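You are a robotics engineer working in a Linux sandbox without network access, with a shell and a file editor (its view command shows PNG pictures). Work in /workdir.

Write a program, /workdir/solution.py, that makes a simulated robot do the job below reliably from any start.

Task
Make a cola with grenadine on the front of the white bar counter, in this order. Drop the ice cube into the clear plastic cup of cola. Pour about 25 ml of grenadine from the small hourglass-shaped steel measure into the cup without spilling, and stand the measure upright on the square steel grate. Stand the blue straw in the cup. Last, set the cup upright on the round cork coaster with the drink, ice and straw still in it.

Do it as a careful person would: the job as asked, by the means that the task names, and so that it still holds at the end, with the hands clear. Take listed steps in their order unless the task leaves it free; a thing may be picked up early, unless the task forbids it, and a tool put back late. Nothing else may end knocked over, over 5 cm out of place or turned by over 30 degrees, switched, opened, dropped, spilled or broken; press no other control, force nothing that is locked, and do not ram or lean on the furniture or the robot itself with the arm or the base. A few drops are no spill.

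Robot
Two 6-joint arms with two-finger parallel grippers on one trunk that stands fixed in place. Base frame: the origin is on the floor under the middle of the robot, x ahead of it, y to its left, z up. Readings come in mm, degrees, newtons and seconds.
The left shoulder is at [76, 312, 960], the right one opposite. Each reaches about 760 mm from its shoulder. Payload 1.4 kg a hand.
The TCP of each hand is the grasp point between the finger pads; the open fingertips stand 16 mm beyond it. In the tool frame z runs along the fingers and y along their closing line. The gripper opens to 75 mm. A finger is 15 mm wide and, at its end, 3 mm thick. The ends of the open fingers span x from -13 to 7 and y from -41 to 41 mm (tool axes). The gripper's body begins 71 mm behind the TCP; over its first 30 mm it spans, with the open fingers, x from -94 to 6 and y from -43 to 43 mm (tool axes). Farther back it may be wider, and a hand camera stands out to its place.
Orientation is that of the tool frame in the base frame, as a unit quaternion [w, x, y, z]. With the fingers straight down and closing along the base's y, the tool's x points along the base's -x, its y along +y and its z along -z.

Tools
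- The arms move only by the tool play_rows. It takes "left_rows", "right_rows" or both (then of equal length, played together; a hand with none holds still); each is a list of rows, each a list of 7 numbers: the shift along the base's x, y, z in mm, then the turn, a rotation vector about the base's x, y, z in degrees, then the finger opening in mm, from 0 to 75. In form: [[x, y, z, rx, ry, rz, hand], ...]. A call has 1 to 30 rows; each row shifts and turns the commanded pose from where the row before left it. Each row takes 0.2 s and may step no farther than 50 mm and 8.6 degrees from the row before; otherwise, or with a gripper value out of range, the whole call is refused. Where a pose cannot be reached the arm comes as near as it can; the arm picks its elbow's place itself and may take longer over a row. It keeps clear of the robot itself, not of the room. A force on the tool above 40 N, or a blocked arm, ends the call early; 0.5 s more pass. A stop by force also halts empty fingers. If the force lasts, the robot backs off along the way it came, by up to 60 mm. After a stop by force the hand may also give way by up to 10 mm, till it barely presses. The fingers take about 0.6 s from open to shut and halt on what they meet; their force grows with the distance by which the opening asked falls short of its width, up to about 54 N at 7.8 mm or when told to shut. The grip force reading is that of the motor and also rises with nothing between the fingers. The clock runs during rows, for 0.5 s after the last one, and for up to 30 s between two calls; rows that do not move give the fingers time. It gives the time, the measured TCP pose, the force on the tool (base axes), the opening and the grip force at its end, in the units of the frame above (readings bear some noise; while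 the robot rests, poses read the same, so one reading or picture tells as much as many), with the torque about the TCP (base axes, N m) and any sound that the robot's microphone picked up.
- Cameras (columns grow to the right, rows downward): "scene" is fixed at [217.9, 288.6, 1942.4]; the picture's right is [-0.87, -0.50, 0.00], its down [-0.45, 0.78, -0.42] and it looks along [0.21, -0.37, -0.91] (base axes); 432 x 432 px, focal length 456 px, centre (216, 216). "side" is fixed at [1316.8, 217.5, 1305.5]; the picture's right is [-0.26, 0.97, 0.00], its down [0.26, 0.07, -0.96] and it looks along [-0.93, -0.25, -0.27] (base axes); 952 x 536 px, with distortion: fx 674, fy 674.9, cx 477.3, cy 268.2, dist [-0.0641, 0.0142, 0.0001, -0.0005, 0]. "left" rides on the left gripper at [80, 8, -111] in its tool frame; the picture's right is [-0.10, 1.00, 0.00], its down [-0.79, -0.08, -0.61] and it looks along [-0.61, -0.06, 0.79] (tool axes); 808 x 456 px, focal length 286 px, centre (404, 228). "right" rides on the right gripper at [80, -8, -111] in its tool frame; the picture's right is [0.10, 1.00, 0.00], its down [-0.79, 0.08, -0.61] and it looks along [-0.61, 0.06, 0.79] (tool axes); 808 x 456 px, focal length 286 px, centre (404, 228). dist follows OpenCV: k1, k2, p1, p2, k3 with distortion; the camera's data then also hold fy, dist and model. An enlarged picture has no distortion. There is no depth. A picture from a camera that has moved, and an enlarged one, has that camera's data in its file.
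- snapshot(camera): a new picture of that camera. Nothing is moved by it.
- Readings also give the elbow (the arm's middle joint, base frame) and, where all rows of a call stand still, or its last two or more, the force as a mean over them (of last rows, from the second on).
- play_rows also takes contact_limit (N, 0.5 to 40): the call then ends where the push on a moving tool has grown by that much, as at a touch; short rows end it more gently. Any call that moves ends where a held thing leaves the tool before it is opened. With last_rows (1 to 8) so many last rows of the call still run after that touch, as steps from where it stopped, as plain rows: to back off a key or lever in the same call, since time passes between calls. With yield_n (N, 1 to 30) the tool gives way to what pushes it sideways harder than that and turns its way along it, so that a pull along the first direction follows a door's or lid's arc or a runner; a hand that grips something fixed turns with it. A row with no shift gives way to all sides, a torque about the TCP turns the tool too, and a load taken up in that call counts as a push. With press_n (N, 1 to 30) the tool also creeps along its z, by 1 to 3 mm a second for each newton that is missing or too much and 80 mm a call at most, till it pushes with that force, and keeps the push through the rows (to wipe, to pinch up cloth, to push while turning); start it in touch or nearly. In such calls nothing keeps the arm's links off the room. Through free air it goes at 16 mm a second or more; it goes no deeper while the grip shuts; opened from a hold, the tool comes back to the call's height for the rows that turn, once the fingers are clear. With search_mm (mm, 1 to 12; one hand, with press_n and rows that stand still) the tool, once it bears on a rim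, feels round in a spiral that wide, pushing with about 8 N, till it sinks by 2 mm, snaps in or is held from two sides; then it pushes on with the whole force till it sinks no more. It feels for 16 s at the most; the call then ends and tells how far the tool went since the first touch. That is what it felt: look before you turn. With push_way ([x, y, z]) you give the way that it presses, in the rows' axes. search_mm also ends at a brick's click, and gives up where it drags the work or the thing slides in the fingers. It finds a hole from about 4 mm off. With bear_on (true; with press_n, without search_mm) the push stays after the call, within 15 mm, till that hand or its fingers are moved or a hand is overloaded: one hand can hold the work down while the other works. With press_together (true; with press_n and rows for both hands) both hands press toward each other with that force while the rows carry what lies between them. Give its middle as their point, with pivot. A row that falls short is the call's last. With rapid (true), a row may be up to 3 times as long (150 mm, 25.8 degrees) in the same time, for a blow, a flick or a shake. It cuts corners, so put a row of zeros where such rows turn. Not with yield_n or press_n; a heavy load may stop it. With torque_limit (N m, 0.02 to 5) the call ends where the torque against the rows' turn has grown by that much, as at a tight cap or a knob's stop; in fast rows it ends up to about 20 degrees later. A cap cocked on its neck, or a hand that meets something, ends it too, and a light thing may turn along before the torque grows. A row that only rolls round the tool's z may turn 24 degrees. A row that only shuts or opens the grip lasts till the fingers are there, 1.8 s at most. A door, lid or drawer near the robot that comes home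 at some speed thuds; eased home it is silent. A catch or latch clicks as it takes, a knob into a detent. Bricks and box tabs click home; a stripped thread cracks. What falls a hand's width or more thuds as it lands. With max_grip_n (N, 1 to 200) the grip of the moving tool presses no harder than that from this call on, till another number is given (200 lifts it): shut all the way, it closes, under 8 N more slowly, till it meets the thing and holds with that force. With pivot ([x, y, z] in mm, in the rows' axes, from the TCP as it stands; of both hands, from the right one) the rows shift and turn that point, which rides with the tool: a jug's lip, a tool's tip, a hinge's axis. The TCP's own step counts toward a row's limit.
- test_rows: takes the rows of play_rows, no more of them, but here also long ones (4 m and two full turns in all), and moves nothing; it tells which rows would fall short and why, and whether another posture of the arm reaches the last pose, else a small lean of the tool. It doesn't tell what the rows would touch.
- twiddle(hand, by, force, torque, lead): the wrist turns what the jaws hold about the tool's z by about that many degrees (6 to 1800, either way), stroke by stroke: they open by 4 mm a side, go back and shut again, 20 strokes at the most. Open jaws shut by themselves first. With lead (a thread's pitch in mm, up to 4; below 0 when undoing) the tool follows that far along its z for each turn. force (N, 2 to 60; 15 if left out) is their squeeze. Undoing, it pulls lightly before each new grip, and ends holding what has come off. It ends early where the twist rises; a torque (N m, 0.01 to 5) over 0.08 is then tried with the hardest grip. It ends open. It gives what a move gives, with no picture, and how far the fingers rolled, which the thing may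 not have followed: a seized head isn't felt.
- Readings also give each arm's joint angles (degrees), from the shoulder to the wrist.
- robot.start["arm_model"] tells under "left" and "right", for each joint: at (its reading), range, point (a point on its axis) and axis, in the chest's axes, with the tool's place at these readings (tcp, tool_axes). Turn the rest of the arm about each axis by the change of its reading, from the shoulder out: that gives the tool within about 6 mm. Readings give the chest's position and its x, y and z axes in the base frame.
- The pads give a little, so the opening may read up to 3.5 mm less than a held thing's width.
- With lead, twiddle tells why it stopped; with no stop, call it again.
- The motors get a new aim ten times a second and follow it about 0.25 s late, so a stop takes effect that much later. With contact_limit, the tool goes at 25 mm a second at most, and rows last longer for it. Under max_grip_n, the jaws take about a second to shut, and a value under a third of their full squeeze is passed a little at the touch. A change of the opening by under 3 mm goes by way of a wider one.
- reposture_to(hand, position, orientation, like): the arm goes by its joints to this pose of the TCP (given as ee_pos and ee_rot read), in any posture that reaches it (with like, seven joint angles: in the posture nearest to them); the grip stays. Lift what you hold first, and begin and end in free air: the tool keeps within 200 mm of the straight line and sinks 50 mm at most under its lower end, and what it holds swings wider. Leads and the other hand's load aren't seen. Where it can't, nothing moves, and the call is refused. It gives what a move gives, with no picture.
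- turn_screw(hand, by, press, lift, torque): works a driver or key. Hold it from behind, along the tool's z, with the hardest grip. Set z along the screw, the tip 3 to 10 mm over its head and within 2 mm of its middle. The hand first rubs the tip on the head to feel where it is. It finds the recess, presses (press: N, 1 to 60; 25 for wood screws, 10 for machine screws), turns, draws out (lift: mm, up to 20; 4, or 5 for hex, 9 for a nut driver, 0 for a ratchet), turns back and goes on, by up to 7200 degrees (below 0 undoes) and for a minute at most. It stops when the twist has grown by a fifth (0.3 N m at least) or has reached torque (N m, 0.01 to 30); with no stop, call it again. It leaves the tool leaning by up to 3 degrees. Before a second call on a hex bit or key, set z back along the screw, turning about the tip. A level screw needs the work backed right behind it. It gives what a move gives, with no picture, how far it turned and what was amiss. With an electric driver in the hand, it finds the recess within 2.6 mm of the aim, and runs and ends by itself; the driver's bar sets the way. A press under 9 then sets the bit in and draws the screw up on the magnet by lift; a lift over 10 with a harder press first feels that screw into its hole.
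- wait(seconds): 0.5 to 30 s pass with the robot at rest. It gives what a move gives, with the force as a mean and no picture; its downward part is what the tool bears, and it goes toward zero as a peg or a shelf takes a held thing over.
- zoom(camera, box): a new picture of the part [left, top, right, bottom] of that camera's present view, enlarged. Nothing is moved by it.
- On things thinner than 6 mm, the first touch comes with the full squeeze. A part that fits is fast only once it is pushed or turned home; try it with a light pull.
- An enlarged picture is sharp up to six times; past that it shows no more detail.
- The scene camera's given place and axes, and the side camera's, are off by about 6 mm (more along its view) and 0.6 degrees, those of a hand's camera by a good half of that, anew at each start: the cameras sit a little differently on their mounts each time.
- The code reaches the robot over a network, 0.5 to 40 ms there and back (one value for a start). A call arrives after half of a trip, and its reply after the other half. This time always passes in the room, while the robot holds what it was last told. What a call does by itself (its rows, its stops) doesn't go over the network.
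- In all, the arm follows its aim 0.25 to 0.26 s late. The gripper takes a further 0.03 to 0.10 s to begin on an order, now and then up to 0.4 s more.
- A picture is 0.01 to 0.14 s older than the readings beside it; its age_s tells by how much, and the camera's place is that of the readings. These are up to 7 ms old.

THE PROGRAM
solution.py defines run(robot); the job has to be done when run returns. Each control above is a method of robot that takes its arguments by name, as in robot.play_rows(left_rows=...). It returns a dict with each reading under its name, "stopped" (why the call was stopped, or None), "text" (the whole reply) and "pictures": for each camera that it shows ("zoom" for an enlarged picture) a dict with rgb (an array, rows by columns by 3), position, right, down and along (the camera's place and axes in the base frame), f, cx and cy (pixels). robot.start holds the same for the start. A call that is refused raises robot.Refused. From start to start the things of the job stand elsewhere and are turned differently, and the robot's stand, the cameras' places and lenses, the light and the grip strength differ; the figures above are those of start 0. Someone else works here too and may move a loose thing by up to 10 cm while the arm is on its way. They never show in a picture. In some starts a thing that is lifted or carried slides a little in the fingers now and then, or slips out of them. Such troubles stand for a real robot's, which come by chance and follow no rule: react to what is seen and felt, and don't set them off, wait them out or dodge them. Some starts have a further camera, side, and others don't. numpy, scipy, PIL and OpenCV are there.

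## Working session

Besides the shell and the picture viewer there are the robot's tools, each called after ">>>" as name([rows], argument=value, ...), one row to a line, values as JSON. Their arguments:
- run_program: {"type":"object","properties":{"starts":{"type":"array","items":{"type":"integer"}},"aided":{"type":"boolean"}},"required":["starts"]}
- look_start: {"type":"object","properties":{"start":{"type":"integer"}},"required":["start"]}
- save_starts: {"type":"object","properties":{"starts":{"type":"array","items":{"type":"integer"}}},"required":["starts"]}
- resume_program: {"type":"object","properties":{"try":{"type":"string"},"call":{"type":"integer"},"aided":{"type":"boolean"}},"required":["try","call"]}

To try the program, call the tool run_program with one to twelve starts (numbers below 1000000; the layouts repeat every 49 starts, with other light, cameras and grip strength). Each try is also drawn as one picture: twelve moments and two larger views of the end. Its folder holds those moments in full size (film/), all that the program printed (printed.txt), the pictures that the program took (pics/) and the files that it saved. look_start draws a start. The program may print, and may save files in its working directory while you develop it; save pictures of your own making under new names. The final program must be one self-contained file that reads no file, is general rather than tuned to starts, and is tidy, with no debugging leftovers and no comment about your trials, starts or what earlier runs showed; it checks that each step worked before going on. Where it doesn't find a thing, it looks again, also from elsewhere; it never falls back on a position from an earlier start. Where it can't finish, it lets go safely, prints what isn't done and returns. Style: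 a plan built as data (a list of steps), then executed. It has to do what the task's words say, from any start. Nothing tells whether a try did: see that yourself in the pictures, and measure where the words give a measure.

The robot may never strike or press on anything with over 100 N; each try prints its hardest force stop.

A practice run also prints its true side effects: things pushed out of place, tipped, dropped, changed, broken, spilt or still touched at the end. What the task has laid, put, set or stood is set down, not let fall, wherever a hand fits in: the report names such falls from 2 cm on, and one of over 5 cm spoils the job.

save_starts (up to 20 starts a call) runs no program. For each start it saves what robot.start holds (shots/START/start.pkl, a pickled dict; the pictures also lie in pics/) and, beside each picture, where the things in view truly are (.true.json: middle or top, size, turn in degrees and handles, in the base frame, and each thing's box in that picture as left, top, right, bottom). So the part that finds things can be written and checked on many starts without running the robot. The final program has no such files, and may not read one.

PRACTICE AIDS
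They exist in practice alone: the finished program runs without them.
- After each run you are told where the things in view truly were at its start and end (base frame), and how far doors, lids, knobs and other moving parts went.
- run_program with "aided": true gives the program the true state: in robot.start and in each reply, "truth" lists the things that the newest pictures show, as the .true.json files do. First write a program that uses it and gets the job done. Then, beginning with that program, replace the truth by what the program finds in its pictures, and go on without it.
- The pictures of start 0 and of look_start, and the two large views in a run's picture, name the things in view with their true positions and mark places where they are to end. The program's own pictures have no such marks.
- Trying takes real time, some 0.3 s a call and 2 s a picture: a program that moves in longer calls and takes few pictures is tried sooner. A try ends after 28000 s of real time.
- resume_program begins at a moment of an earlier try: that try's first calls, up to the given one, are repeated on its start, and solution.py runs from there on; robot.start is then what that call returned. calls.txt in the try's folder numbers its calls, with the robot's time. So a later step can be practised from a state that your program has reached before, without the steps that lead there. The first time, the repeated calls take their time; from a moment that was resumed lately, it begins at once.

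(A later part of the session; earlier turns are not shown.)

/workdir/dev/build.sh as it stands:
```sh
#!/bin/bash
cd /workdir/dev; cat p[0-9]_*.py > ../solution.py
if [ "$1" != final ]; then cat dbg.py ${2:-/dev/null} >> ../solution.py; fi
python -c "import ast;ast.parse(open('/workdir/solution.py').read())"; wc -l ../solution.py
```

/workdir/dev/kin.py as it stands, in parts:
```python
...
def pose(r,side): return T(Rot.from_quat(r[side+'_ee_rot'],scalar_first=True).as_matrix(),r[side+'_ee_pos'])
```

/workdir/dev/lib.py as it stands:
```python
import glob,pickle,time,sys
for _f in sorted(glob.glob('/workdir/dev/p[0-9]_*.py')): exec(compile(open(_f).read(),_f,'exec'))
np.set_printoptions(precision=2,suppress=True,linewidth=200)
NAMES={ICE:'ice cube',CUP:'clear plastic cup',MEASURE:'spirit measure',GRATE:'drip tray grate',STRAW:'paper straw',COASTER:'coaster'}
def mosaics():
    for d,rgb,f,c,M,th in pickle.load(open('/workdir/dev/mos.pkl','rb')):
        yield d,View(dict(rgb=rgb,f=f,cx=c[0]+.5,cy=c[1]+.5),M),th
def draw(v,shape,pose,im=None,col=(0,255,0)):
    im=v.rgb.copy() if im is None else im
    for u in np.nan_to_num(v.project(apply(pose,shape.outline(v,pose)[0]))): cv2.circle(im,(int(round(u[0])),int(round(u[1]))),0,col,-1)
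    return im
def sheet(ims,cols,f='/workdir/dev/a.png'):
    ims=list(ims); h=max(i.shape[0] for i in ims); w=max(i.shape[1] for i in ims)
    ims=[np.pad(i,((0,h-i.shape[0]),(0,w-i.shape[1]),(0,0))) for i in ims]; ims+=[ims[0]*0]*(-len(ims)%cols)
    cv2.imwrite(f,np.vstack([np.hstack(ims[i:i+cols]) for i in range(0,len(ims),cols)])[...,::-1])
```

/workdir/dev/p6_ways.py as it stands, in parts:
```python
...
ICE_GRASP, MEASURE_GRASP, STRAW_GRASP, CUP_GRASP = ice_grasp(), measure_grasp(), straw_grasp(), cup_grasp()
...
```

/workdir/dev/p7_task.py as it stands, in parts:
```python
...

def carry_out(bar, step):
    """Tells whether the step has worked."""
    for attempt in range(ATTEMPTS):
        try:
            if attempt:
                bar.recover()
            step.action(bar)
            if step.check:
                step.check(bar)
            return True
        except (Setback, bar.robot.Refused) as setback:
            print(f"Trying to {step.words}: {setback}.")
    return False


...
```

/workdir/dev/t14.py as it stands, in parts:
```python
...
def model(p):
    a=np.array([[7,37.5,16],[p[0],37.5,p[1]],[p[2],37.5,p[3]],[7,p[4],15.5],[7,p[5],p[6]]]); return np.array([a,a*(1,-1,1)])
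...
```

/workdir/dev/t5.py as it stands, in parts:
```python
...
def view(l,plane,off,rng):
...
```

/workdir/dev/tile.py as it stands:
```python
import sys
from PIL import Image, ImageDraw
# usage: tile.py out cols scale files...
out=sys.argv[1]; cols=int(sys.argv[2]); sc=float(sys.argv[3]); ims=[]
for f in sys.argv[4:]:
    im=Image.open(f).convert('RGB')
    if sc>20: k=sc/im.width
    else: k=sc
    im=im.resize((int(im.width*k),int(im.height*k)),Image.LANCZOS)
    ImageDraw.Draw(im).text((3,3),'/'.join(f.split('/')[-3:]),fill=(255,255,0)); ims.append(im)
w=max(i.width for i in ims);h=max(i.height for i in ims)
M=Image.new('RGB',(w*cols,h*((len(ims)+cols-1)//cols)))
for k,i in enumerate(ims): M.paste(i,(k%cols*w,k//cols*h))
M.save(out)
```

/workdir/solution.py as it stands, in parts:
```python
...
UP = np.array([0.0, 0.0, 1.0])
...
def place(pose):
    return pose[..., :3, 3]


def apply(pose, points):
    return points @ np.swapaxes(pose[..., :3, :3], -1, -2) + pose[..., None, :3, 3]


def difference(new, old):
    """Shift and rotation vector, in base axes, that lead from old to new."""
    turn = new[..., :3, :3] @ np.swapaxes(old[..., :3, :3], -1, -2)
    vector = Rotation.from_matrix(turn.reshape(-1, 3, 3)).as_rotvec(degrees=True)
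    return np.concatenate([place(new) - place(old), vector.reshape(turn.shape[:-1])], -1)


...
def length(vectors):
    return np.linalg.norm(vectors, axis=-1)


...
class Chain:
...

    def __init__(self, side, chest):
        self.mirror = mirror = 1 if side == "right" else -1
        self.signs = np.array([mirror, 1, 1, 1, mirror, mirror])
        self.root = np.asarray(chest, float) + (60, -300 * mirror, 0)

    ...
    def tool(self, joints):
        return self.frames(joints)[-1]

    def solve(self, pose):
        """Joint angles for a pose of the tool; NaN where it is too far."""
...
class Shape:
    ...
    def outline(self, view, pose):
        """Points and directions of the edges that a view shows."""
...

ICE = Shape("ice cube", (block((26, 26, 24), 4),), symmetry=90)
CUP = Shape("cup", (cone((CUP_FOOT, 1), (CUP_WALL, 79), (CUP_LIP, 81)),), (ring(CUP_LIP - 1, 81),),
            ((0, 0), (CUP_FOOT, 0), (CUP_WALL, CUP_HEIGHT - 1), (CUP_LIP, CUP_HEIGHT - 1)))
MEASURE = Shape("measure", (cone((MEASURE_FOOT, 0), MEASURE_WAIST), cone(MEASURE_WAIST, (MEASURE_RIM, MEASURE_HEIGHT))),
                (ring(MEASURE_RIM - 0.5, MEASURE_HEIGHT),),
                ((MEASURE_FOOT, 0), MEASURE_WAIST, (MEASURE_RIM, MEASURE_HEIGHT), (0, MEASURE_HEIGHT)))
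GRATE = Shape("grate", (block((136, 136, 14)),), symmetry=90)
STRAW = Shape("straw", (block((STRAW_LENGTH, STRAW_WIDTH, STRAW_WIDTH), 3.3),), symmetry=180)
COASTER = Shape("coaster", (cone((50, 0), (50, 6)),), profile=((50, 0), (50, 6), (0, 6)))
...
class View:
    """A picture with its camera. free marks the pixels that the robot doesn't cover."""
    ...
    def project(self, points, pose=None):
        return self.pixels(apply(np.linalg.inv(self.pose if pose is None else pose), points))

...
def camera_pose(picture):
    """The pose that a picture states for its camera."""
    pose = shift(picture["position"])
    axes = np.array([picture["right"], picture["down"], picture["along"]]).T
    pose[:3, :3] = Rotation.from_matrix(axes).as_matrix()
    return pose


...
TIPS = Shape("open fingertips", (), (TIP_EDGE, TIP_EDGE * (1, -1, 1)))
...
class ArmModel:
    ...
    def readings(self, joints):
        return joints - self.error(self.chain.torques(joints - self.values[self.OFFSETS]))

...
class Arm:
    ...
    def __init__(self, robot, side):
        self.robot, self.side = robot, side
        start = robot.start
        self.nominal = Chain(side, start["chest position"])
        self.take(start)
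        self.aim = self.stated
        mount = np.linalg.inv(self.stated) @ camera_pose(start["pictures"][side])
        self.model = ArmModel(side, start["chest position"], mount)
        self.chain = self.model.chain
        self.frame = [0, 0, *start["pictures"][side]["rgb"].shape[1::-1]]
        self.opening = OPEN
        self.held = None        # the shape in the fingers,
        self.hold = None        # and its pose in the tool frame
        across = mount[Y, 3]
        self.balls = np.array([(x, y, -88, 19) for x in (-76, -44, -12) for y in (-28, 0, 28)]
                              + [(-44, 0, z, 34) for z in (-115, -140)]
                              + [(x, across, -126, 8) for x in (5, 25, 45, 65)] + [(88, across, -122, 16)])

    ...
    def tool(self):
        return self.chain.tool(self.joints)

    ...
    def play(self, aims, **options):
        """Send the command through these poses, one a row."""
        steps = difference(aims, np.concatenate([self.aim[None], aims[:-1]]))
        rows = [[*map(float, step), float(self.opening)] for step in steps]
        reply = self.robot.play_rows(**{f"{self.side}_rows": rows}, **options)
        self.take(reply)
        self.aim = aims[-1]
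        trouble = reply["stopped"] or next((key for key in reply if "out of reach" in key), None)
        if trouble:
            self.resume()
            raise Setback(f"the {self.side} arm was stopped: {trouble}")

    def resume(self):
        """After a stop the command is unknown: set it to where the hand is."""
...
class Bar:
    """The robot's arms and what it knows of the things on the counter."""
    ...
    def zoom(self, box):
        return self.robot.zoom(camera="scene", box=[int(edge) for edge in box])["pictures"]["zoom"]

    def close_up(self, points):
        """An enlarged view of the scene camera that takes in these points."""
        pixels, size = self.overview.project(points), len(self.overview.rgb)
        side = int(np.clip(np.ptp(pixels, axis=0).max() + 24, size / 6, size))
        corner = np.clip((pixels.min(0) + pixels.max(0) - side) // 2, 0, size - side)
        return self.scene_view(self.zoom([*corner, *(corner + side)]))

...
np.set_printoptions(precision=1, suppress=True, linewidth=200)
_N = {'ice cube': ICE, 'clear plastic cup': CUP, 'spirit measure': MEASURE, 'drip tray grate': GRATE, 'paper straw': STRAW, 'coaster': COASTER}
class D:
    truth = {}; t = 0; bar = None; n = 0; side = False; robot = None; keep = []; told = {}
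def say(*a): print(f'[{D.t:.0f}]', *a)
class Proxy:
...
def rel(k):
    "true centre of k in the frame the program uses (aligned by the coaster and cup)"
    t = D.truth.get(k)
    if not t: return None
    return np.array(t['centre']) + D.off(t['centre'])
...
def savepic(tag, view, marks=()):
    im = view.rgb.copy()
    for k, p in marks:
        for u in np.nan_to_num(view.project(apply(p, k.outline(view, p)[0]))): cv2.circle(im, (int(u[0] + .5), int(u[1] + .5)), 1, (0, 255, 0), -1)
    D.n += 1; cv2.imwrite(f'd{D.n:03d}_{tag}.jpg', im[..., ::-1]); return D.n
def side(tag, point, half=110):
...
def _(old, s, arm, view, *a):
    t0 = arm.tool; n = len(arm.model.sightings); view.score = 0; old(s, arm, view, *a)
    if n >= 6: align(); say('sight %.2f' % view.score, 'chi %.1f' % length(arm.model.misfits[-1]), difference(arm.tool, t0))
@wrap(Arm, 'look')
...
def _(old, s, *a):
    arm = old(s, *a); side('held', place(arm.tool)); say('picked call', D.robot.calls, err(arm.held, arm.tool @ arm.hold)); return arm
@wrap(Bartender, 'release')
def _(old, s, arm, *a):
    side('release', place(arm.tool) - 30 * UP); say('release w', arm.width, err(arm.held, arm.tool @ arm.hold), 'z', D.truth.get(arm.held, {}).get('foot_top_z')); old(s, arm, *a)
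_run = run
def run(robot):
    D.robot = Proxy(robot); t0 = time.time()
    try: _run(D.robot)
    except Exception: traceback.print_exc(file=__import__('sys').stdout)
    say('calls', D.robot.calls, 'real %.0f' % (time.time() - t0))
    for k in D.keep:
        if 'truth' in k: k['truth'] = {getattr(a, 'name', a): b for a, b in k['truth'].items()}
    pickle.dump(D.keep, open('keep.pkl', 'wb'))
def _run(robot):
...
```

```bash
cd /workdir/dev; cat > dbg.py <<'E'


# ======== dev instrumentation (not part of the final program)
import pickle, time, traceback, io, sys
np.set_printoptions(precision=1, suppress=True, linewidth=200)
_N = {'ice cube': ICE, 'clear plastic cup': CUP, 'spirit measure': MEASURE, 'drip tray grate': GRATE, 'paper straw': STRAW, 'coaster': COASTER}
class D:
    truth = {}; t = 0; bar = None; n = 0; side = False; robot = None; keep = []; told = {}; sidepic = None; moves = []; resume = None; calibrated = False; W = None; log = open('log.txt', 'w')
def say(*a): print(f'[{D.t:.0f}]', *a, file=D.log, flush=True)
def tell(*a): say(*a); print(f'[{D.t:.0f}]', *a)
class Proxy:
    def __init__(s, r): s._r = r; s.start = r.start; s.Refused = r.Refused; s.calls = 0; s._note(r.start)
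    def _note(s, r):
        D.t = r.get('time', D.t)
        for t in r.get('truth') or []:
            k = _N.get(t['name'])
            if not k: continue
            D.truth[k] = t; old = D.told.setdefault(k, t)
            held = D.bar and any(a.held is k or (a.held is CUP and k in (ICE, STRAW)) for a in D.bar.arms)
            if held or (k is ICE and D.bar and ICE not in D.bar.loose): D.told[k] = t
            elif length(np.subtract(t['centre'], old['centre'])) > 2.5:
                say('  MOVED', k.name, np.subtract(t['centre'], old['centre']), 'tilt', t.get('tilt'), 'hands', [int(length(place(a.tool) - old['centre'])) for a in D.bar.arms] if D.bar else '', 'call', s.calls); D.told[k] = t
        for k, v in r.items():
            if 'out of reach' in k or 'sound' in k or 'heard' in k or 'micro' in k: say('  reply', k[:40], str(v)[:150])
        if r.get('stopped'): tell('  STOPPED', r['stopped'])
        return r
    def __getattr__(s, name):
        f = getattr(s._r, name)
        def g(**k): s.calls += 1; return s._note(f(**k))
        return g
def rel(k):
    "true centre of k in the frame the program uses"
    t = D.truth.get(k)
    if not t: return None
    c = np.array(t['centre'])
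    return c + (np.r_[np.r_[c[:2] - D.W[0], 1] @ D.W[1], 0] if D.W else 0)
def align():
    ks = [k for k in D.bar.things if k in D.truth and k is not STRAW and length(place(D.bar.things[k])[:2] - D.truth[k]['centre'][:2]) < 15]
    if len(ks) < 3: return
    A = np.array([[*D.truth[k]['centre'][:2], 1] for k in ks]); B = np.array([place(D.bar.things[k])[:2] for k in ks]) - A[:, :2]
    m = A[:, :2].mean(0); D.W = m, np.linalg.lstsq(np.vstack([np.c_[A[:, :2] - m, A[:, 2]], [[40, 0, 0], [0, 40, 0]]]), np.vstack([B, np.zeros((2, 2))]), rcond=None)[0]
def centre(k, pose): return apply(pose, UP[None] * k.height / 2)[0]
def err(k, pose):
    if k not in D.truth: return k.name
    ax = X if k is STRAW else Z
    return f"{k.name} est-true {centre(k, pose) - rel(k)} tilt {np.degrees(np.arccos(min(1, abs(pose[Z, ax])))):.0f}/{D.truth[k].get('tilt')}"
def savepic(tag, view, marks=()):
    im = view.rgb.copy()
    for k, p in marks:
        for u in np.nan_to_num(view.project(apply(p, k.outline(view, p)[0])))[::2]: cv2.circle(im, (int(u[0] + .5), int(u[1] + .5)), 0 if len(im) < 440 else 1, (0, 255, 0), -1)
    D.n += 1; cv2.imwrite(f'd{D.n:03d}_{tag}.jpg', im[..., ::-1]); return D.n
def keep(tag, v, **more):
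    th = dict(D.bar.things)
    for a in D.bar.arms:
        if a.held: th[a.held] = a.tool @ a.hold
    D.keep.append(dict(tag=tag, t=D.t, n=D.n, rgb=v.rgb, focal=v.focal, centre=v.centre, pose=v.pose, free=v.free, things={k.name: p for k, p in th.items()}, truth={k.name: {**D.truth[k], 'rel': rel(k)} for k in D.truth}, **more))
def side(tag, point, half=110):
    if not D.side or not D.sidepic: return
    p = D.sidepic; v = View(p, camera_pose(p)); h = half * v.focal / length(point - place(v.pose))
    u = np.clip(v.project(np.array(point)[None])[0], (1.8 * h, h), np.array(p['rgb'].shape[1::-1]) - (1.8 * h, h))
    z = D.robot.zoom(camera='side', box=[int(u[0] - 1.77 * h), int(u[1] - h), int(u[0] + 1.77 * h), int(u[1] + h)])['pictures']['zoom']
    savepic('side_' + tag, View(z, camera_pose(z))); D.keep.append(dict(tag='side_' + tag, t=D.t, pic=z, truth={k.name: t for k, t in D.truth.items()}))
def wrap(owner, name):
    def deco(f):
        old = owner[name] if isinstance(owner, dict) else getattr(owner, name)
        new = lambda *a, **k: f(old, *a, **k)
        owner.__setitem__(name, new) if isinstance(owner, dict) else setattr(owner, name, new)
    return deco
@wrap(Bar, '__init__')
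def _(old, s, r): old(s, r); D.bar = s; D.sidepic = r.start['pictures'].get('side')
@wrap(Bar, 'sight')
def _(old, s, arm, view, *a):
    t0 = arm.tool; view.score = 0; n = len(arm.model.sightings); old(s, arm, view, *a)
    if D.calibrated:
        say('sight %.2f' % view.score, *(('chi %.1f' % length(arm.model.misfits[-1]), difference(arm.tool, t0)[:3]) if len(arm.model.sightings) > n else ()))
        keep('hand', view, side=arm.side, tool=arm.tool, held=arm.held and arm.held.name)
@wrap(Bar, 'close_up')
def _(old, s, *a): v = old(s, *a); keep('scene', v); return v
@wrap(Bar, 'mosaic')
def _(old, s):
    v = old(s); say('mosaic')
    if D.calibrated: keep('mosaic', v); savepic('mosaic', v)
    return v
_infind = []
@wrap(TopView, 'find')
def _(old, s, shape, *a):
    _infind.append(1); r = old(s, shape, *a); _infind.pop(); say('find %.2f' % r[1], err(shape, r[0])); return r
@wrap(globals(), 'fit')
def _(old, views, shape, pose, *a, **k):
    r = old(views, shape, pose, *a, **k)
    if not _infind and shape is not TIPS: say('held' if k.get('pivot') is not None else 'fit', 'scene' if views[0].rgb.shape[1] == 432 else 'hand', '%.2f' % r[1], difference(r[0], pose), err(shape, r[0]), 'pic', [savepic('fit', v, [(shape, r[0])]) for v in views])
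    return r
@wrap(Arm, 'steer')
def _(old, s, w, **k):
    pre = dict(q0=s.reading, lead0=s.lead, droop=s.droop); old(s, w, **k)
    D.moves.append(dict(**pre, side=s.side, held=s.held and s.held.name, goal=s.model.readings(w), cmd=s.nominal.solve(s.aim), q=s.reading, err=difference(s.tool, s.chain.tool(w[-1])), t=D.t, **k))
@wrap(Arm, 'settle')
def _(old, s, joints, *a):
    c = D.robot.calls; e0 = place(s.tool) - place(s.chain.tool(joints)); old(s, joints, *a); e = place(s.tool) - place(s.chain.tool(joints))
    say('settle', e0, '->', e, D.robot.calls - c)
@wrap(Arm, 'lower')
def _(old, s, joints):
    c = D.robot.calls; h = old(s, joints); say('lower', difference(s.tool, s.chain.tool(joints)), D.robot.calls - c, 'z', D.truth.get(s.held, {}).get('foot_top_z')); return h
@wrap(Arm, 'grip')
def _(old, s, opening, *a):
    t0 = s.tool; h = s.held
    if opening == 0: side('pre', place(s.tool))
    old(s, opening, *a); say('grip', opening, s.side, s.width, 'tcp', place(s.tool), 'shifted', difference(s.tool, t0)[:3], 'q', np.round(s.reading))
@wrap(Bartender, 'pick')
def _(old, s, g, arm, tool):
    say('pick', g.shape.name, arm.side, 'pitch %.0f' % np.degrees(np.arcsin(-tool[2, 2])), place(tool)); old(s, g, arm, tool); side('held', place(arm.tool) - 20 * UP); say('picked call', D.robot.calls, err(arm.held, arm.tool @ arm.hold))
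@wrap(Bartender, 'release')
def _(old, s, arm, *a):
    k = arm.held; side('release', place(arm.tool) - 40 * UP); say('release w', arm.width, err(k, arm.tool @ arm.hold), 'z', D.truth.get(k, {}).get('foot_top_z')); old(s, arm, *a); say('released', D.truth.get(k))
class Pk(pickle.Pickler):
    def persistent_id(s, o):
        if o is D.robot: return 'robot'
        if isinstance(o, (Shape, Grasp)): return next(k for k, v in globals().items() if v is o)
        if isinstance(o, type) and o.__name__ in globals() and globals()[o.__name__] is o and o.__module__ == Bar.__module__: return o.__name__
class Upk(pickle.Unpickler):
    def persistent_load(s, k): return D.robot if k == 'robot' else globals()[k]
def checkpoint(name):
    for v in (D.bar.overview, D.bar.landmarks.scene): v._fields = {}; v.__dict__.pop('logs', None)
    Pk(open(f'state_{name}.pkl', 'wb')).dump((D.bar, D.W, D.sidepic, D.robot.calls)); say('CHECKPOINT', name, 'call', D.robot.calls)
@wrap(globals(), 'carry_out')
def _(old, bar, step):
    i = PLAN.index(step)
    if i > 2: checkpoint(i)
    t0 = time.time(); r = old(bar, step); say('==', step.words, r, 'real %.0f' % (time.time() - t0))
    if i == 2:
        D.calibrated = True; align()
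        for a in bar.arms: say('cal', a.side, a.model.values[:6], a.model.values[12:18], 'chi', length(a.model.misfits))
    if i > 2 and i != 4 and CUP in bar.things: side('cup', place(bar.things[CUP]) + (41 if i < 6 else 70) * UP, 55 if i < 6 else 90)
    return r
@wrap(Setback, '__init__')
def _(old, s, *a): say('SETBACK', *a); old(s, *a)
_run = run
def _resumed(bar, i):
    for step in PLAN[i:]:
        if not carry_out(bar, step): return
def run(robot):
    D.robot = Proxy(robot); t0 = time.time()
    try:
        if D.resume:
            D.bar, D.W, D.sidepic, D.robot.calls = Upk(open(D.resume[0], 'rb')).load(); D.calibrated = True; _resumed(D.bar, D.resume[1])
        else: _run(D.robot)
    except Exception: traceback.print_exc(file=sys.stdout)
    tell('calls', D.robot.calls, 'real %.0f' % (time.time() - t0), 'cpu %.0f' % time.process_time())
    pickle.dump(D.keep, open('keep.pkl', 'wb')); pickle.dump(D.moves, open('moves.pkl', 'wb'))
E
cat > x1.py <<'E'
D.side = True
@wrap(Bartender, 'bring')
def _(old, s, g, *a):
    r = old(s, g, *a); checkpoint('bring_' + g.shape.name.split()[0] + '_' + a[0].name); return r
@wrap(Arm, 'follow')
def _(old, s, path, pace):
    old(s, path, pace)
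    if pace == (7, 2.4): side('pour', place(D.bar.things[CUP]) + 80 * UP, 100); say('pour', err(MEASURE, s.tool @ s.hold), s.width)
@wrap(Bar, 'park')
def _(old, s, *a):
    old(s, *a)
    if CUP in s.things and D.calibrated: savepic('scene', s.close_up(apply(s.things[CUP], CUP.cloud)))
E
./build.sh dev x1.py; cd /tmp; python -c "
exec(open('/workdir/solution.py').read()); print(len(ICE_GRASP.tools))"
```

```text
1579 ../solution.py
276
```

>>> run_program(starts=[0], aided=true)

```text
start 0: the program ran to its end; ended at 275 s after 173 calls; force stops 0; side effects: none; picture: runs/013_start0/film.png
truly, at the start (base frame, mm): ice cube middle [529.0, 188.0, 912.0], turned 29.0 degrees; clear plastic cup middle [457.0, 13.0, 941.0], turned 21.0 degrees; spirit measure middle [645.0, -232.0, 944.0], turned -151.0 degrees; drip tray grate middle [459.0, -427.0, 907.0], turned -10.0 degrees; paper straw middle [430.0, 270.0, 904.0], turned -90.0 degrees; cup lane top [457.0, 13.0, 904.0], turned 21.0 degrees; coaster middle [419.0, -133.0, 903.0], turned -37.0 degrees
truly, at the end (base frame, mm): ice cube middle [413.0, -139.0, 925.0], turned 91.0 degrees; clear plastic cup middle [419.0, -134.0, 947.0], turned 22.0 degrees; spirit measure middle [466.0, -431.0, 958.0], turned -175.0 degrees; drip tray grate middle [459.0, -427.0, 907.0], turned -10.0 degrees; paper straw middle [418.0, -110.0, 974.0], turned 141.0 degrees; cup lane top [419.0, -134.0, 910.0], turned 22.0 degrees; coaster middle [423.0, -132.0, 903.0], turned -36.0 degrees
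The drink stands on the coaster.
[275] calls 173 real 1046 cpu 51
```

```bash
cd /workdir/runs/013_start0; cut -c1-230 log.txt
```

```text
[12] == raise the arms True real 22
[12] mosaic
[12] find 0.87 coaster est-true [10.9  2.1  0. ] tilt 0/0
[12] find 0.68 cup est-true [ 8.4  2.8 -0.5] tilt 0/0
[12] find 0.78 measure est-true [14.   5.8  0. ] tilt 0/0
[12] find 0.71 grate est-true [16.   1.5  0. ] tilt 0/0
[12] find 0.96 straw est-true [ 3.8  3.8 -0.5] tilt 90/90
[12] find 0.67 ice cube est-true [-2.6  7.7  0. ] tilt 0/0
[12] == find the things True real 10
[79] == calibrate the arms True real 140
[79] cal left [-0.2 -0.3 -0.   2.8  0.1  3.1] [ 0.1  4.5  1.6 -3.3 -0.5  4.8] chi [3.9 3.6 1.7 1.8 1.3]
[79] cal right [-0.  -0.  -0.3  2.7 -2.9  0.4] [ 6.7 -6.3  0.6  2.4 -5.2  0.6] chi [2.  1.4 1.2 2.  2.3]
[79] CHECKPOINT 3 call 38
[79] fit scene 0.90 [ 0.2 -0.   0.   0.   0.   0. ] coaster est-true [0.2 0.2 0. ] tilt 0/0 pic [1]
[79] fit scene 0.73 [ 0.5 -0.3  0.   0.   0.   0. ] cup est-true [ 0.5 -0.5 -0.5] tilt 0/0 pic [2]
[79] fit scene 0.77 [ 0.1 -0.3  0.   0.   0.   0. ] measure est-true [ 0.2 -0.1  0. ] tilt 0/0 pic [3]
[79] fit scene 0.68 [ 0.3 -0.1  0.   0.   0.  -0.5] grate est-true [ 0.3 -0.2  0. ] tilt 0/0 pic [4]
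[79] fit scene 0.96 [ 0.1 -0.  -0.   0.   0.  -0.6] straw est-true [-0.3  0.8 -0.5] tilt 90/90 pic [5]
[79] fit scene 0.83 [ 8.1 -2.5  0.   0.   0.   2. ] ice cube est-true [-0.6  0.5  0. ] tilt 0/0 pic [6]
[79] pick ice cube left pitch 72 [-2.5  0.  20.4]
[86] sight 0.75 chi 1.9 [-0.1 -1.2  0.1]
[86] fit hand 0.56 [-1.8  0.7  0.   0.   0.  -0.4] ice cube est-true [-4.9  0.8  0. ] tilt 0/0 pic [7]
[89] sight 0.75 chi 2.2 [-0.1 -0.2 -0.8]
[89] fit hand 0.60 [ 0.3  0.6 -0.   0.   0.   1.1] ice cube est-true [-5.4  1.2 -0. ] tilt 0/0 pic [8]
[93] settle [ 0.6 -0.2  0.4] -> [ 0.6 -0.2  0.4] 0
[96] grip 0 left 25.9 tcp [517.3 192.5 919.6] shifted [ 0.6  0.  -1.2] q [ 14.  42.  61.  61. 102.  39.]
[98] sight 0.90 chi 1.2 [ 0.1 -0.2 -0.3]
[98] held hand 0.48 [  6.    3.3  -2.4   8.9 -16.2   0. ] ice cube est-true [-2.2  1.9 -3.3] tilt 18/0 pic [10]
[98] picked call 54 ice cube est-true [-2.2  1.9 -3.3] tilt 18/0
[104] sight 0.68 chi 1.9 [ 0.4  0.5 -0.9]
[104] held hand 0.60 [-2.3  1.7  2.6 -2.  -2.7 -0. ] ice cube est-true [-3.8 -0.2  0.8] tilt 29/7 pic [12]
[104] fit hand 0.58 [ 0.1 -0.9  0.   0.   0.   0. ] cup est-true [-3.3 -0.9 -0.5] tilt 0/0 pic [13]
[107] CHECKPOINT bring_ice_cup call 57
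[107] settle [-0.4 -0.6 -1.4] -> [-0.4 -0.6 -1.4] 0
[110] grip 38 left 37.5 tcp [445.1  18.  991.4] shifted [-0.1  0.1  0.2] q [37. 35. 57. 60. 90. -3.]
[118] == drop the ice cube into the cup True real 101
[118] CHECKPOINT 4 call 64
[118] fit scene 0.91 [-0.1  0.   0.   0.   0.   0. ] coaster est-true [-3.8  0.9  0. ] tilt 0/0 pic [16]
[118] fit scene 0.70 [0.1 0.7 0.  0.  0.  0. ] cup est-true [-3.2 -0.2 -0.5] tilt 0/0 pic [17]
[118] fit scene 0.77 [0.1 0.  0.  0.  0.  0. ] measure est-true [-4.8  1.3  0. ] tilt 0/0 pic [18]
[118] fit scene 0.67 [-0.1  0.2 -0.   0.   0.   0. ] grate est-true [-4.   1.4 -0. ] tilt 0/0 pic [19]
[118] fit scene 0.97 [ 0.2  0.  -0.   0.   0.  -0.1] straw est-true [-3.8 -0.1 -0.5] tilt 90/90 pic [20]
[118] pick measure right pitch 25 [ 0.  0. 73.]
[123] sight 0.38 chi 2.5 [ 0.1 -2.   1.8]
[123] fit hand 0.30 [-1.2 -0.1  0.   0.   0.   0. ] measure est-true [-3.  -0.4  0. ] tilt 0/0 pic [21]
[126] sight 0.38 chi 1.5 [ 0.1  0.1 -0.3]
[126] fit hand 0.32 [-0.4 -0.9  0.   0.   0.   0. ] measure est-true [-3.5 -1.9  0. ] tilt 0/0 pic [22]
[129] settle [-0.8 -0.1 -0.7] -> [-0.8 -0.1 -0.7] 0
[131] grip 0 right 41.8 tcp [ 640.1 -229.4  973.8] shifted [ 1.8 -0.4  1.5] q [  7.  28.  95. -11.  90.  -2.]
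[133] sight 0.00
[133] held hand 0.41 [ 0.5  2.1  0.2  1.4 -0.1 -3.8] measure est-true [-2.9 -1.2  0.7] tilt 1/1 pic [24]
[133] picked call 79 measure est-true [-2.9 -1.2  0.7] tilt 1/1
[140] sight 0.32 chi 2.9 [ 1.1 -0.7 -0.5]
[140] held hand 0.40 [ 0.5  2.6 -0.1  4.8 -1.3  1. ] measure est-true [-2.8 -2.1  1.1] tilt 4/2 pic [26]
[140] fit hand 0.25 [0.2 5.8 0.  0.  0.  0. ] cup est-true [-1.1  4.2 -0.5] tilt 0/0 pic [27]
[140] fit scene 0.69 [-0.  -0.6  0.   0.   0.   0. ] cup est-true [-1.3 -2.3 -0.5] tilt 0/0 pic [28]
[143] CHECKPOINT bring_measure_cup call 83
[145] settle [ 1.8 -0.9 -2.6] -> [ 0.6 -0.2 -0.6] 2
[151] pour measure est-true [-1.6 -2.3  1.4] tilt 59/64 42.0
[155] sight 0.54 chi 0.9 [-0.3 -0.  -0.1]
[155] held hand 0.49 [-0.7 -1.9  3.2 -3.1 -5.  -4.5] measure est-true [-1.7 -2.8  1.2] tilt 64/64 pic [30]
[163] == pour the grenadine into the cup True real 266
[163] CHECKPOINT 5 call 91
[172] sight 0.18
[172] held hand 0.41 [0.2 0.1 0.  0.2 0.5 2.6] measure est-true [-2.1 -1.7  2.4] tilt 1/0 pic [31]
[172] fit hand 0.25 [ 2.9  0.1 -0.   0.   0.  -0.6] grate est-true [ 0.6 -2.2 -0. ] tilt 0/0 pic [32]
[172] fit scene 0.66 [ 0.1 -1.5 -0.   0.   0.   0.1] grate est-true [-2.2 -3.7 -0. ] tilt 0/0 pic [33]
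[175] CHECKPOINT bring_measure_grate call 96
[178] settle [-2.1  1.3 -0.9] -> [-2.1  1.3 -0.9] 0
[180] lower [ 4.7 -2.1  2.8 -0.4 -1.5 -0.1] 4 z [914.0, 1003.0]
[180] release w 42.0 measure est-true [-2.8 -2.   1.8] tilt 2/2 z [914.0, 1003.0]
[182] grip 75.0 right 74.7 tcp [ 459.7 -430.9  988.9] shifted [-0.  -0.5 -1.4] q [-18.  -9. 136. -17.  91.  -3.]
[184] released {'name': 'spirit measure', 'centre': [466.0, -431.0, 958.0], 'size': [44.0, 42.0, 88.0], 'yaw': -175.0, 'tilt': 0, 'foot_top_z': [914.0, 1002.0]}
[187] fit scene 0.60 [ 7.7 -2.7  0.  -0.   0.   0. ] measure est-true [-1.6 -2.5 -0. ] tilt 0/0 pic [36]
[187] == stand the measure on the grate True real 147
[187] CHECKPOINT 6 call 108
[187] fit scene 0.90 [ 0.1 -0.1  0.   0.   0.   0. ] coaster est-true [-2.1 -1.2  0. ] tilt 0/0 pic [38]
[187] fit scene 0.73 [0.1 0.9 0.  0.  0.  0. ] cup est-true [-1.5 -1.3 -0.5] tilt 0/0 pic [39]
[187] fit scene 0.96 [-0.1 -0.  -0.   0.   0.  -0.1] straw est-true [-2.2 -0.7 -0.5] tilt 90/90 pic [40]
[187] pick straw left pitch 82 [60.2  0.  17.1]
[192] sight 0.85 chi 2.6 [ 0.5  0.  -0.4]
[192] fit hand 0.98 [ 0.2 -0.9  0.   0.   0.   0.1] straw est-true [-1.8 -1.9 -0.5] tilt 90/90 pic [41]
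[195] sight 0.89 chi 3.1 [-0.  -0.1 -0.3]
[195] fit hand 0.98 [ 0.1 -0.4 -0.  -0.   0.  -0. ] straw est-true [-2.  -2.5 -0.5] tilt 90/90 pic [42]
[199] settle [ 0.  -0.1 -0.6] -> [ 0.  -0.1 -0.6] 0
[202] lower [-1.   0.4  0.1  0.   0.2 -0. ] 5 z None
[206] grip 0 left 6.0 tcp [483.7 273.1 917.4] shifted [2.8 0.7 0.1] q [ 4. 38. 68. 64. 91.  1.]
[208] sight 0.83 chi 1.2 [ 0.1  0.  -0. ]
[208] held hand 0.96 [-7.7 -0.1  2.4 -0.2 12.8  0. ] straw est-true [-8.1 -1.3  2.6] tilt 77/90 pic [44]
[208] picked call 126 straw est-true [-8.1 -1.3  2.6] tilt 77/90
[214] sight 0.00
[214] held hand 0.71 [ 7.9 -5.7  4.6 -2.9 -4.4  0. ] straw est-true [ 3.  -5.2 -0.2] tilt 6/178 pic [46]
[214] fit hand 0.00 [ 2.5 -2.7  0.   0.   0.   0. ] cup est-true [ 0.7 -4.4 -0.5] tilt 0/0 pic [47]
[214] fit scene 0.74 [-0.8 -0.1  0.   0.   0.   0. ] cup est-true [-2.6 -1.7 -0.5] tilt 0/0 pic [48]
[216] CHECKPOINT bring_straw_cup call 130
[218] settle [ 1.5 -1.6  1.8] -> [0.5 0.7 1.3] 2
[223] settle [ 1.   0.8 -0.8] -> [ 1.   0.8 -0.8] 0
[225]   MOVED cup [3. 0. 0.] tilt 0 hands [102, 680] call 136
[225] lower [ 0.2 -0.9  1.2 -0.6 -0.8 -0.1] 4 z [904.0, 1054.0]
[225] release w 6.0 straw est-true [ 2.9 -6.4 -0.6] tilt 4/174 z [904.0, 1054.0]
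[226]   MOVED straw [-29.  17. -11.] tilt 146 hands [67, 683] call 139
[226] grip 24 left 24.1 tcp [ 456.5   29.6 1038.3] shifted [ 0.8  0.6 -2.9] q [ 38.  11. 141. -79.  98.  -2.]
[228] released {'name': 'paper straw', 'centre': [450.0, 33.0, 968.0], 'size': [7.0, 7.0, 150.0], 'yaw': -125.0, 'tilt': 146, 'foot_top_z': [904.0, 1032.0]}
[234] == stand the straw in the cup True real 155
[234] CHECKPOINT 7 call 144
[234] fit scene 0.90 [-0.  0.  0.  0.  0.  0.] coaster est-true [-2.5 -1.3  0. ] tilt 0/0 pic [52]
[234] fit scene 0.69 [ 5. -1.  0.  0.  0.  0.] cup est-true [-1.6 -1.7 -0.5] tilt 0/0 pic [53]
[234] pick cup right pitch 69 [ -2.  -37.4  74. ]
[240] sight 0.62 chi 4.6 [-1.7 -0.1 -0.3]
[240] fit hand 0.59 [-0.8  1.8  0.   0.   0.   0. ] cup est-true [-3.3  0.2 -0.5] tilt 0/0 pic [54]
[244] sight 0.63 chi 4.5 [-1.5  1.   0.2]
[244] fit hand 0.63 [-1.  -0.5  0.   0.   0.   0. ] cup est-true [-5.5  0.1 -0.5] tilt 0/0 pic [55]
[248] settle [-0.5  0.1 -0. ] -> [-0.5  0.1 -0. ] 0
[251]   MOVED cup [5. 0. 1.] tilt 1 hands [653, 47] call 153
[251]   MOVED straw [18.  5.  1.] tilt 146 hands [626, 54] call 153
[251] grip 0 right 4.6 tcp [455.3 -20.6 970.1] shifted [ 0.5  0.8 -3.9] q [35. 41. 50. 66. 96. 25.]
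[253] sight 0.66 chi 1.8 [ 0.   0.1 -0. ]
[253] held hand 0.70 [ 2.6  0.2  0.9  0.6  0.8 13.2] cup est-true [-5.7  0.2  0.2] tilt 1/2 pic [57]
[253] picked call 156 cup est-true [-5.7  0.2  0.2] tilt 1/2
[258] sight 0.55 chi 3.6 [-0.  -0.2 -0. ]
[258] held hand 0.66 [  0.7  -0.6  -0.6  -1.6  -0.8 -19.9] cup est-true [-4.5  0.2 -0.6] tilt 2/2 pic [59]
[258] fit hand 0.55 [-1.7 -0.4  0.   0.   0.   0. ] coaster est-true [-6.9 -1.5  0. ] tilt 0/0 pic [60]
[261] CHECKPOINT bring_cup_coaster call 159
[264] settle [-0.6 -0.5 -0.9] -> [-0.6 -0.5 -0.9] 0
[267]   MOVED coaster [4. 1. 0.] tilt 0 hands [786, 80] call 165
[267] lower [ 2.6  1.   0.3  0.3 -0.4  0.1] 5 z [905.0, 989.0]
[267] release w 4.5 cup est-true [-4.2  1.7  0. ] tilt 1/1 z [905.0, 989.0]
[268] grip 34 right 34.1 tcp [ 418.8 -167.1  970.3] shifted [ 3.   1.  -4.9] q [19. 15. 90. 51. 87.  3.]
[270] released {'name': 'clear plastic cup', 'centre': [419.0, -134.0, 947.0], 'size': [82.0, 80.0, 82.0], 'yaw': 22.0, 'tilt': 0, 'foot_top_z': [906.0, 988.0]}
[275] fit scene 0.73 [ 3.2 -2.   0.   0.   0.   0. ] cup est-true [-3.8 -2.4 -0.5] tilt 0/0 pic [63]
[275] == set the cup on the coaster True real 193
[275] calls 173 real 1046 cpu 51
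```

View /workdir/runs/013_start0/film.png

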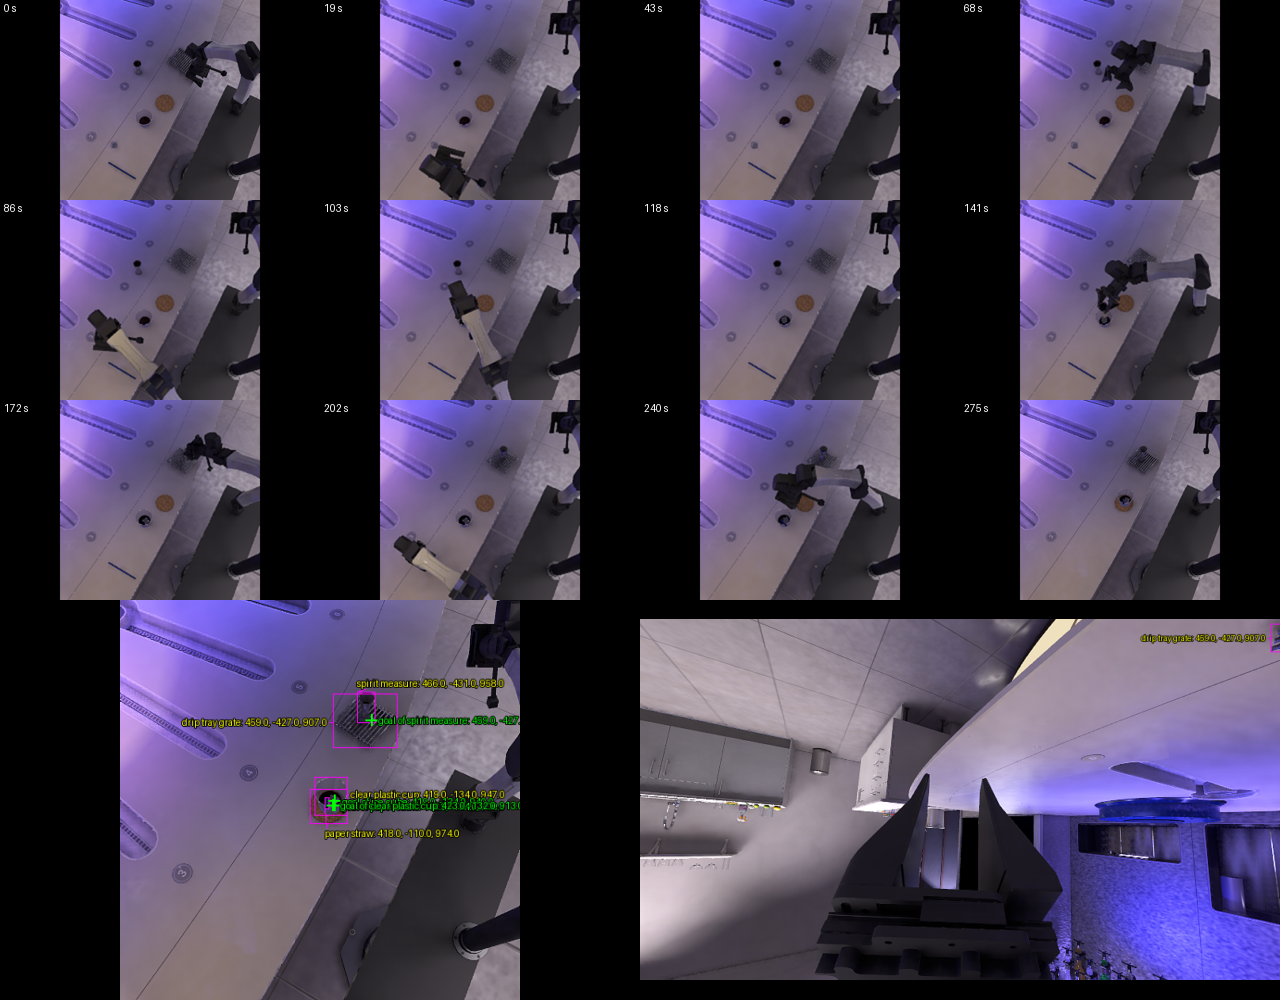

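```bash
cd /workdir/runs/013_start0; ls d*side* d*scene* | tr '\n' ' '; rm -f ../../dev/a.png; python ../../dev/tile.py ../../dev/a.png 3 640 d*side*; cd ../../dev; cp a.png b.png; python level.py ../runs/013_start0/keep.pkl side_cup side_pour; cp b.png a.png
```

```text
d009_side_pre.jpg d011_side_held.jpg d014_scene.jpg d015_side_cup.jpg d023_side_pre.jpg d025_side_held.jpg d029_side_pour.jpg d034_side_release.jpg d035_scene.jpg d037_side_cup.jpg d043_side_pre.jpg d045_side_held.jpg d049_side_release.jpg d050_scene.jpg d051_side_cup.jpg d056_side_pre.jpg d058_side_held.jpg d061_side_release.jpg d062_scene.jpg d064_side_cup.jpg 13 side_cup fit 0.76 [(14.0, 3.7, 37.3), (37.8, 0.8, 110.6)]
26 side_pour fit 0.76 [(42.4, 1.3, 126.3), (21.2, 0.9, 58.1)]
33 side_cup fit 0.77 [(23.9, 4.1, 66.2), (42.0, 0.7, 124.9)]
47 side_cup fit 0.75 [(23.8, 3.6, 65.9), (40.6, 0.7, 120.1)]
60 side_cup fit 0.71 [(24.4, 3.6, 67.7), (33.9, 0.8, 97.7)]
```

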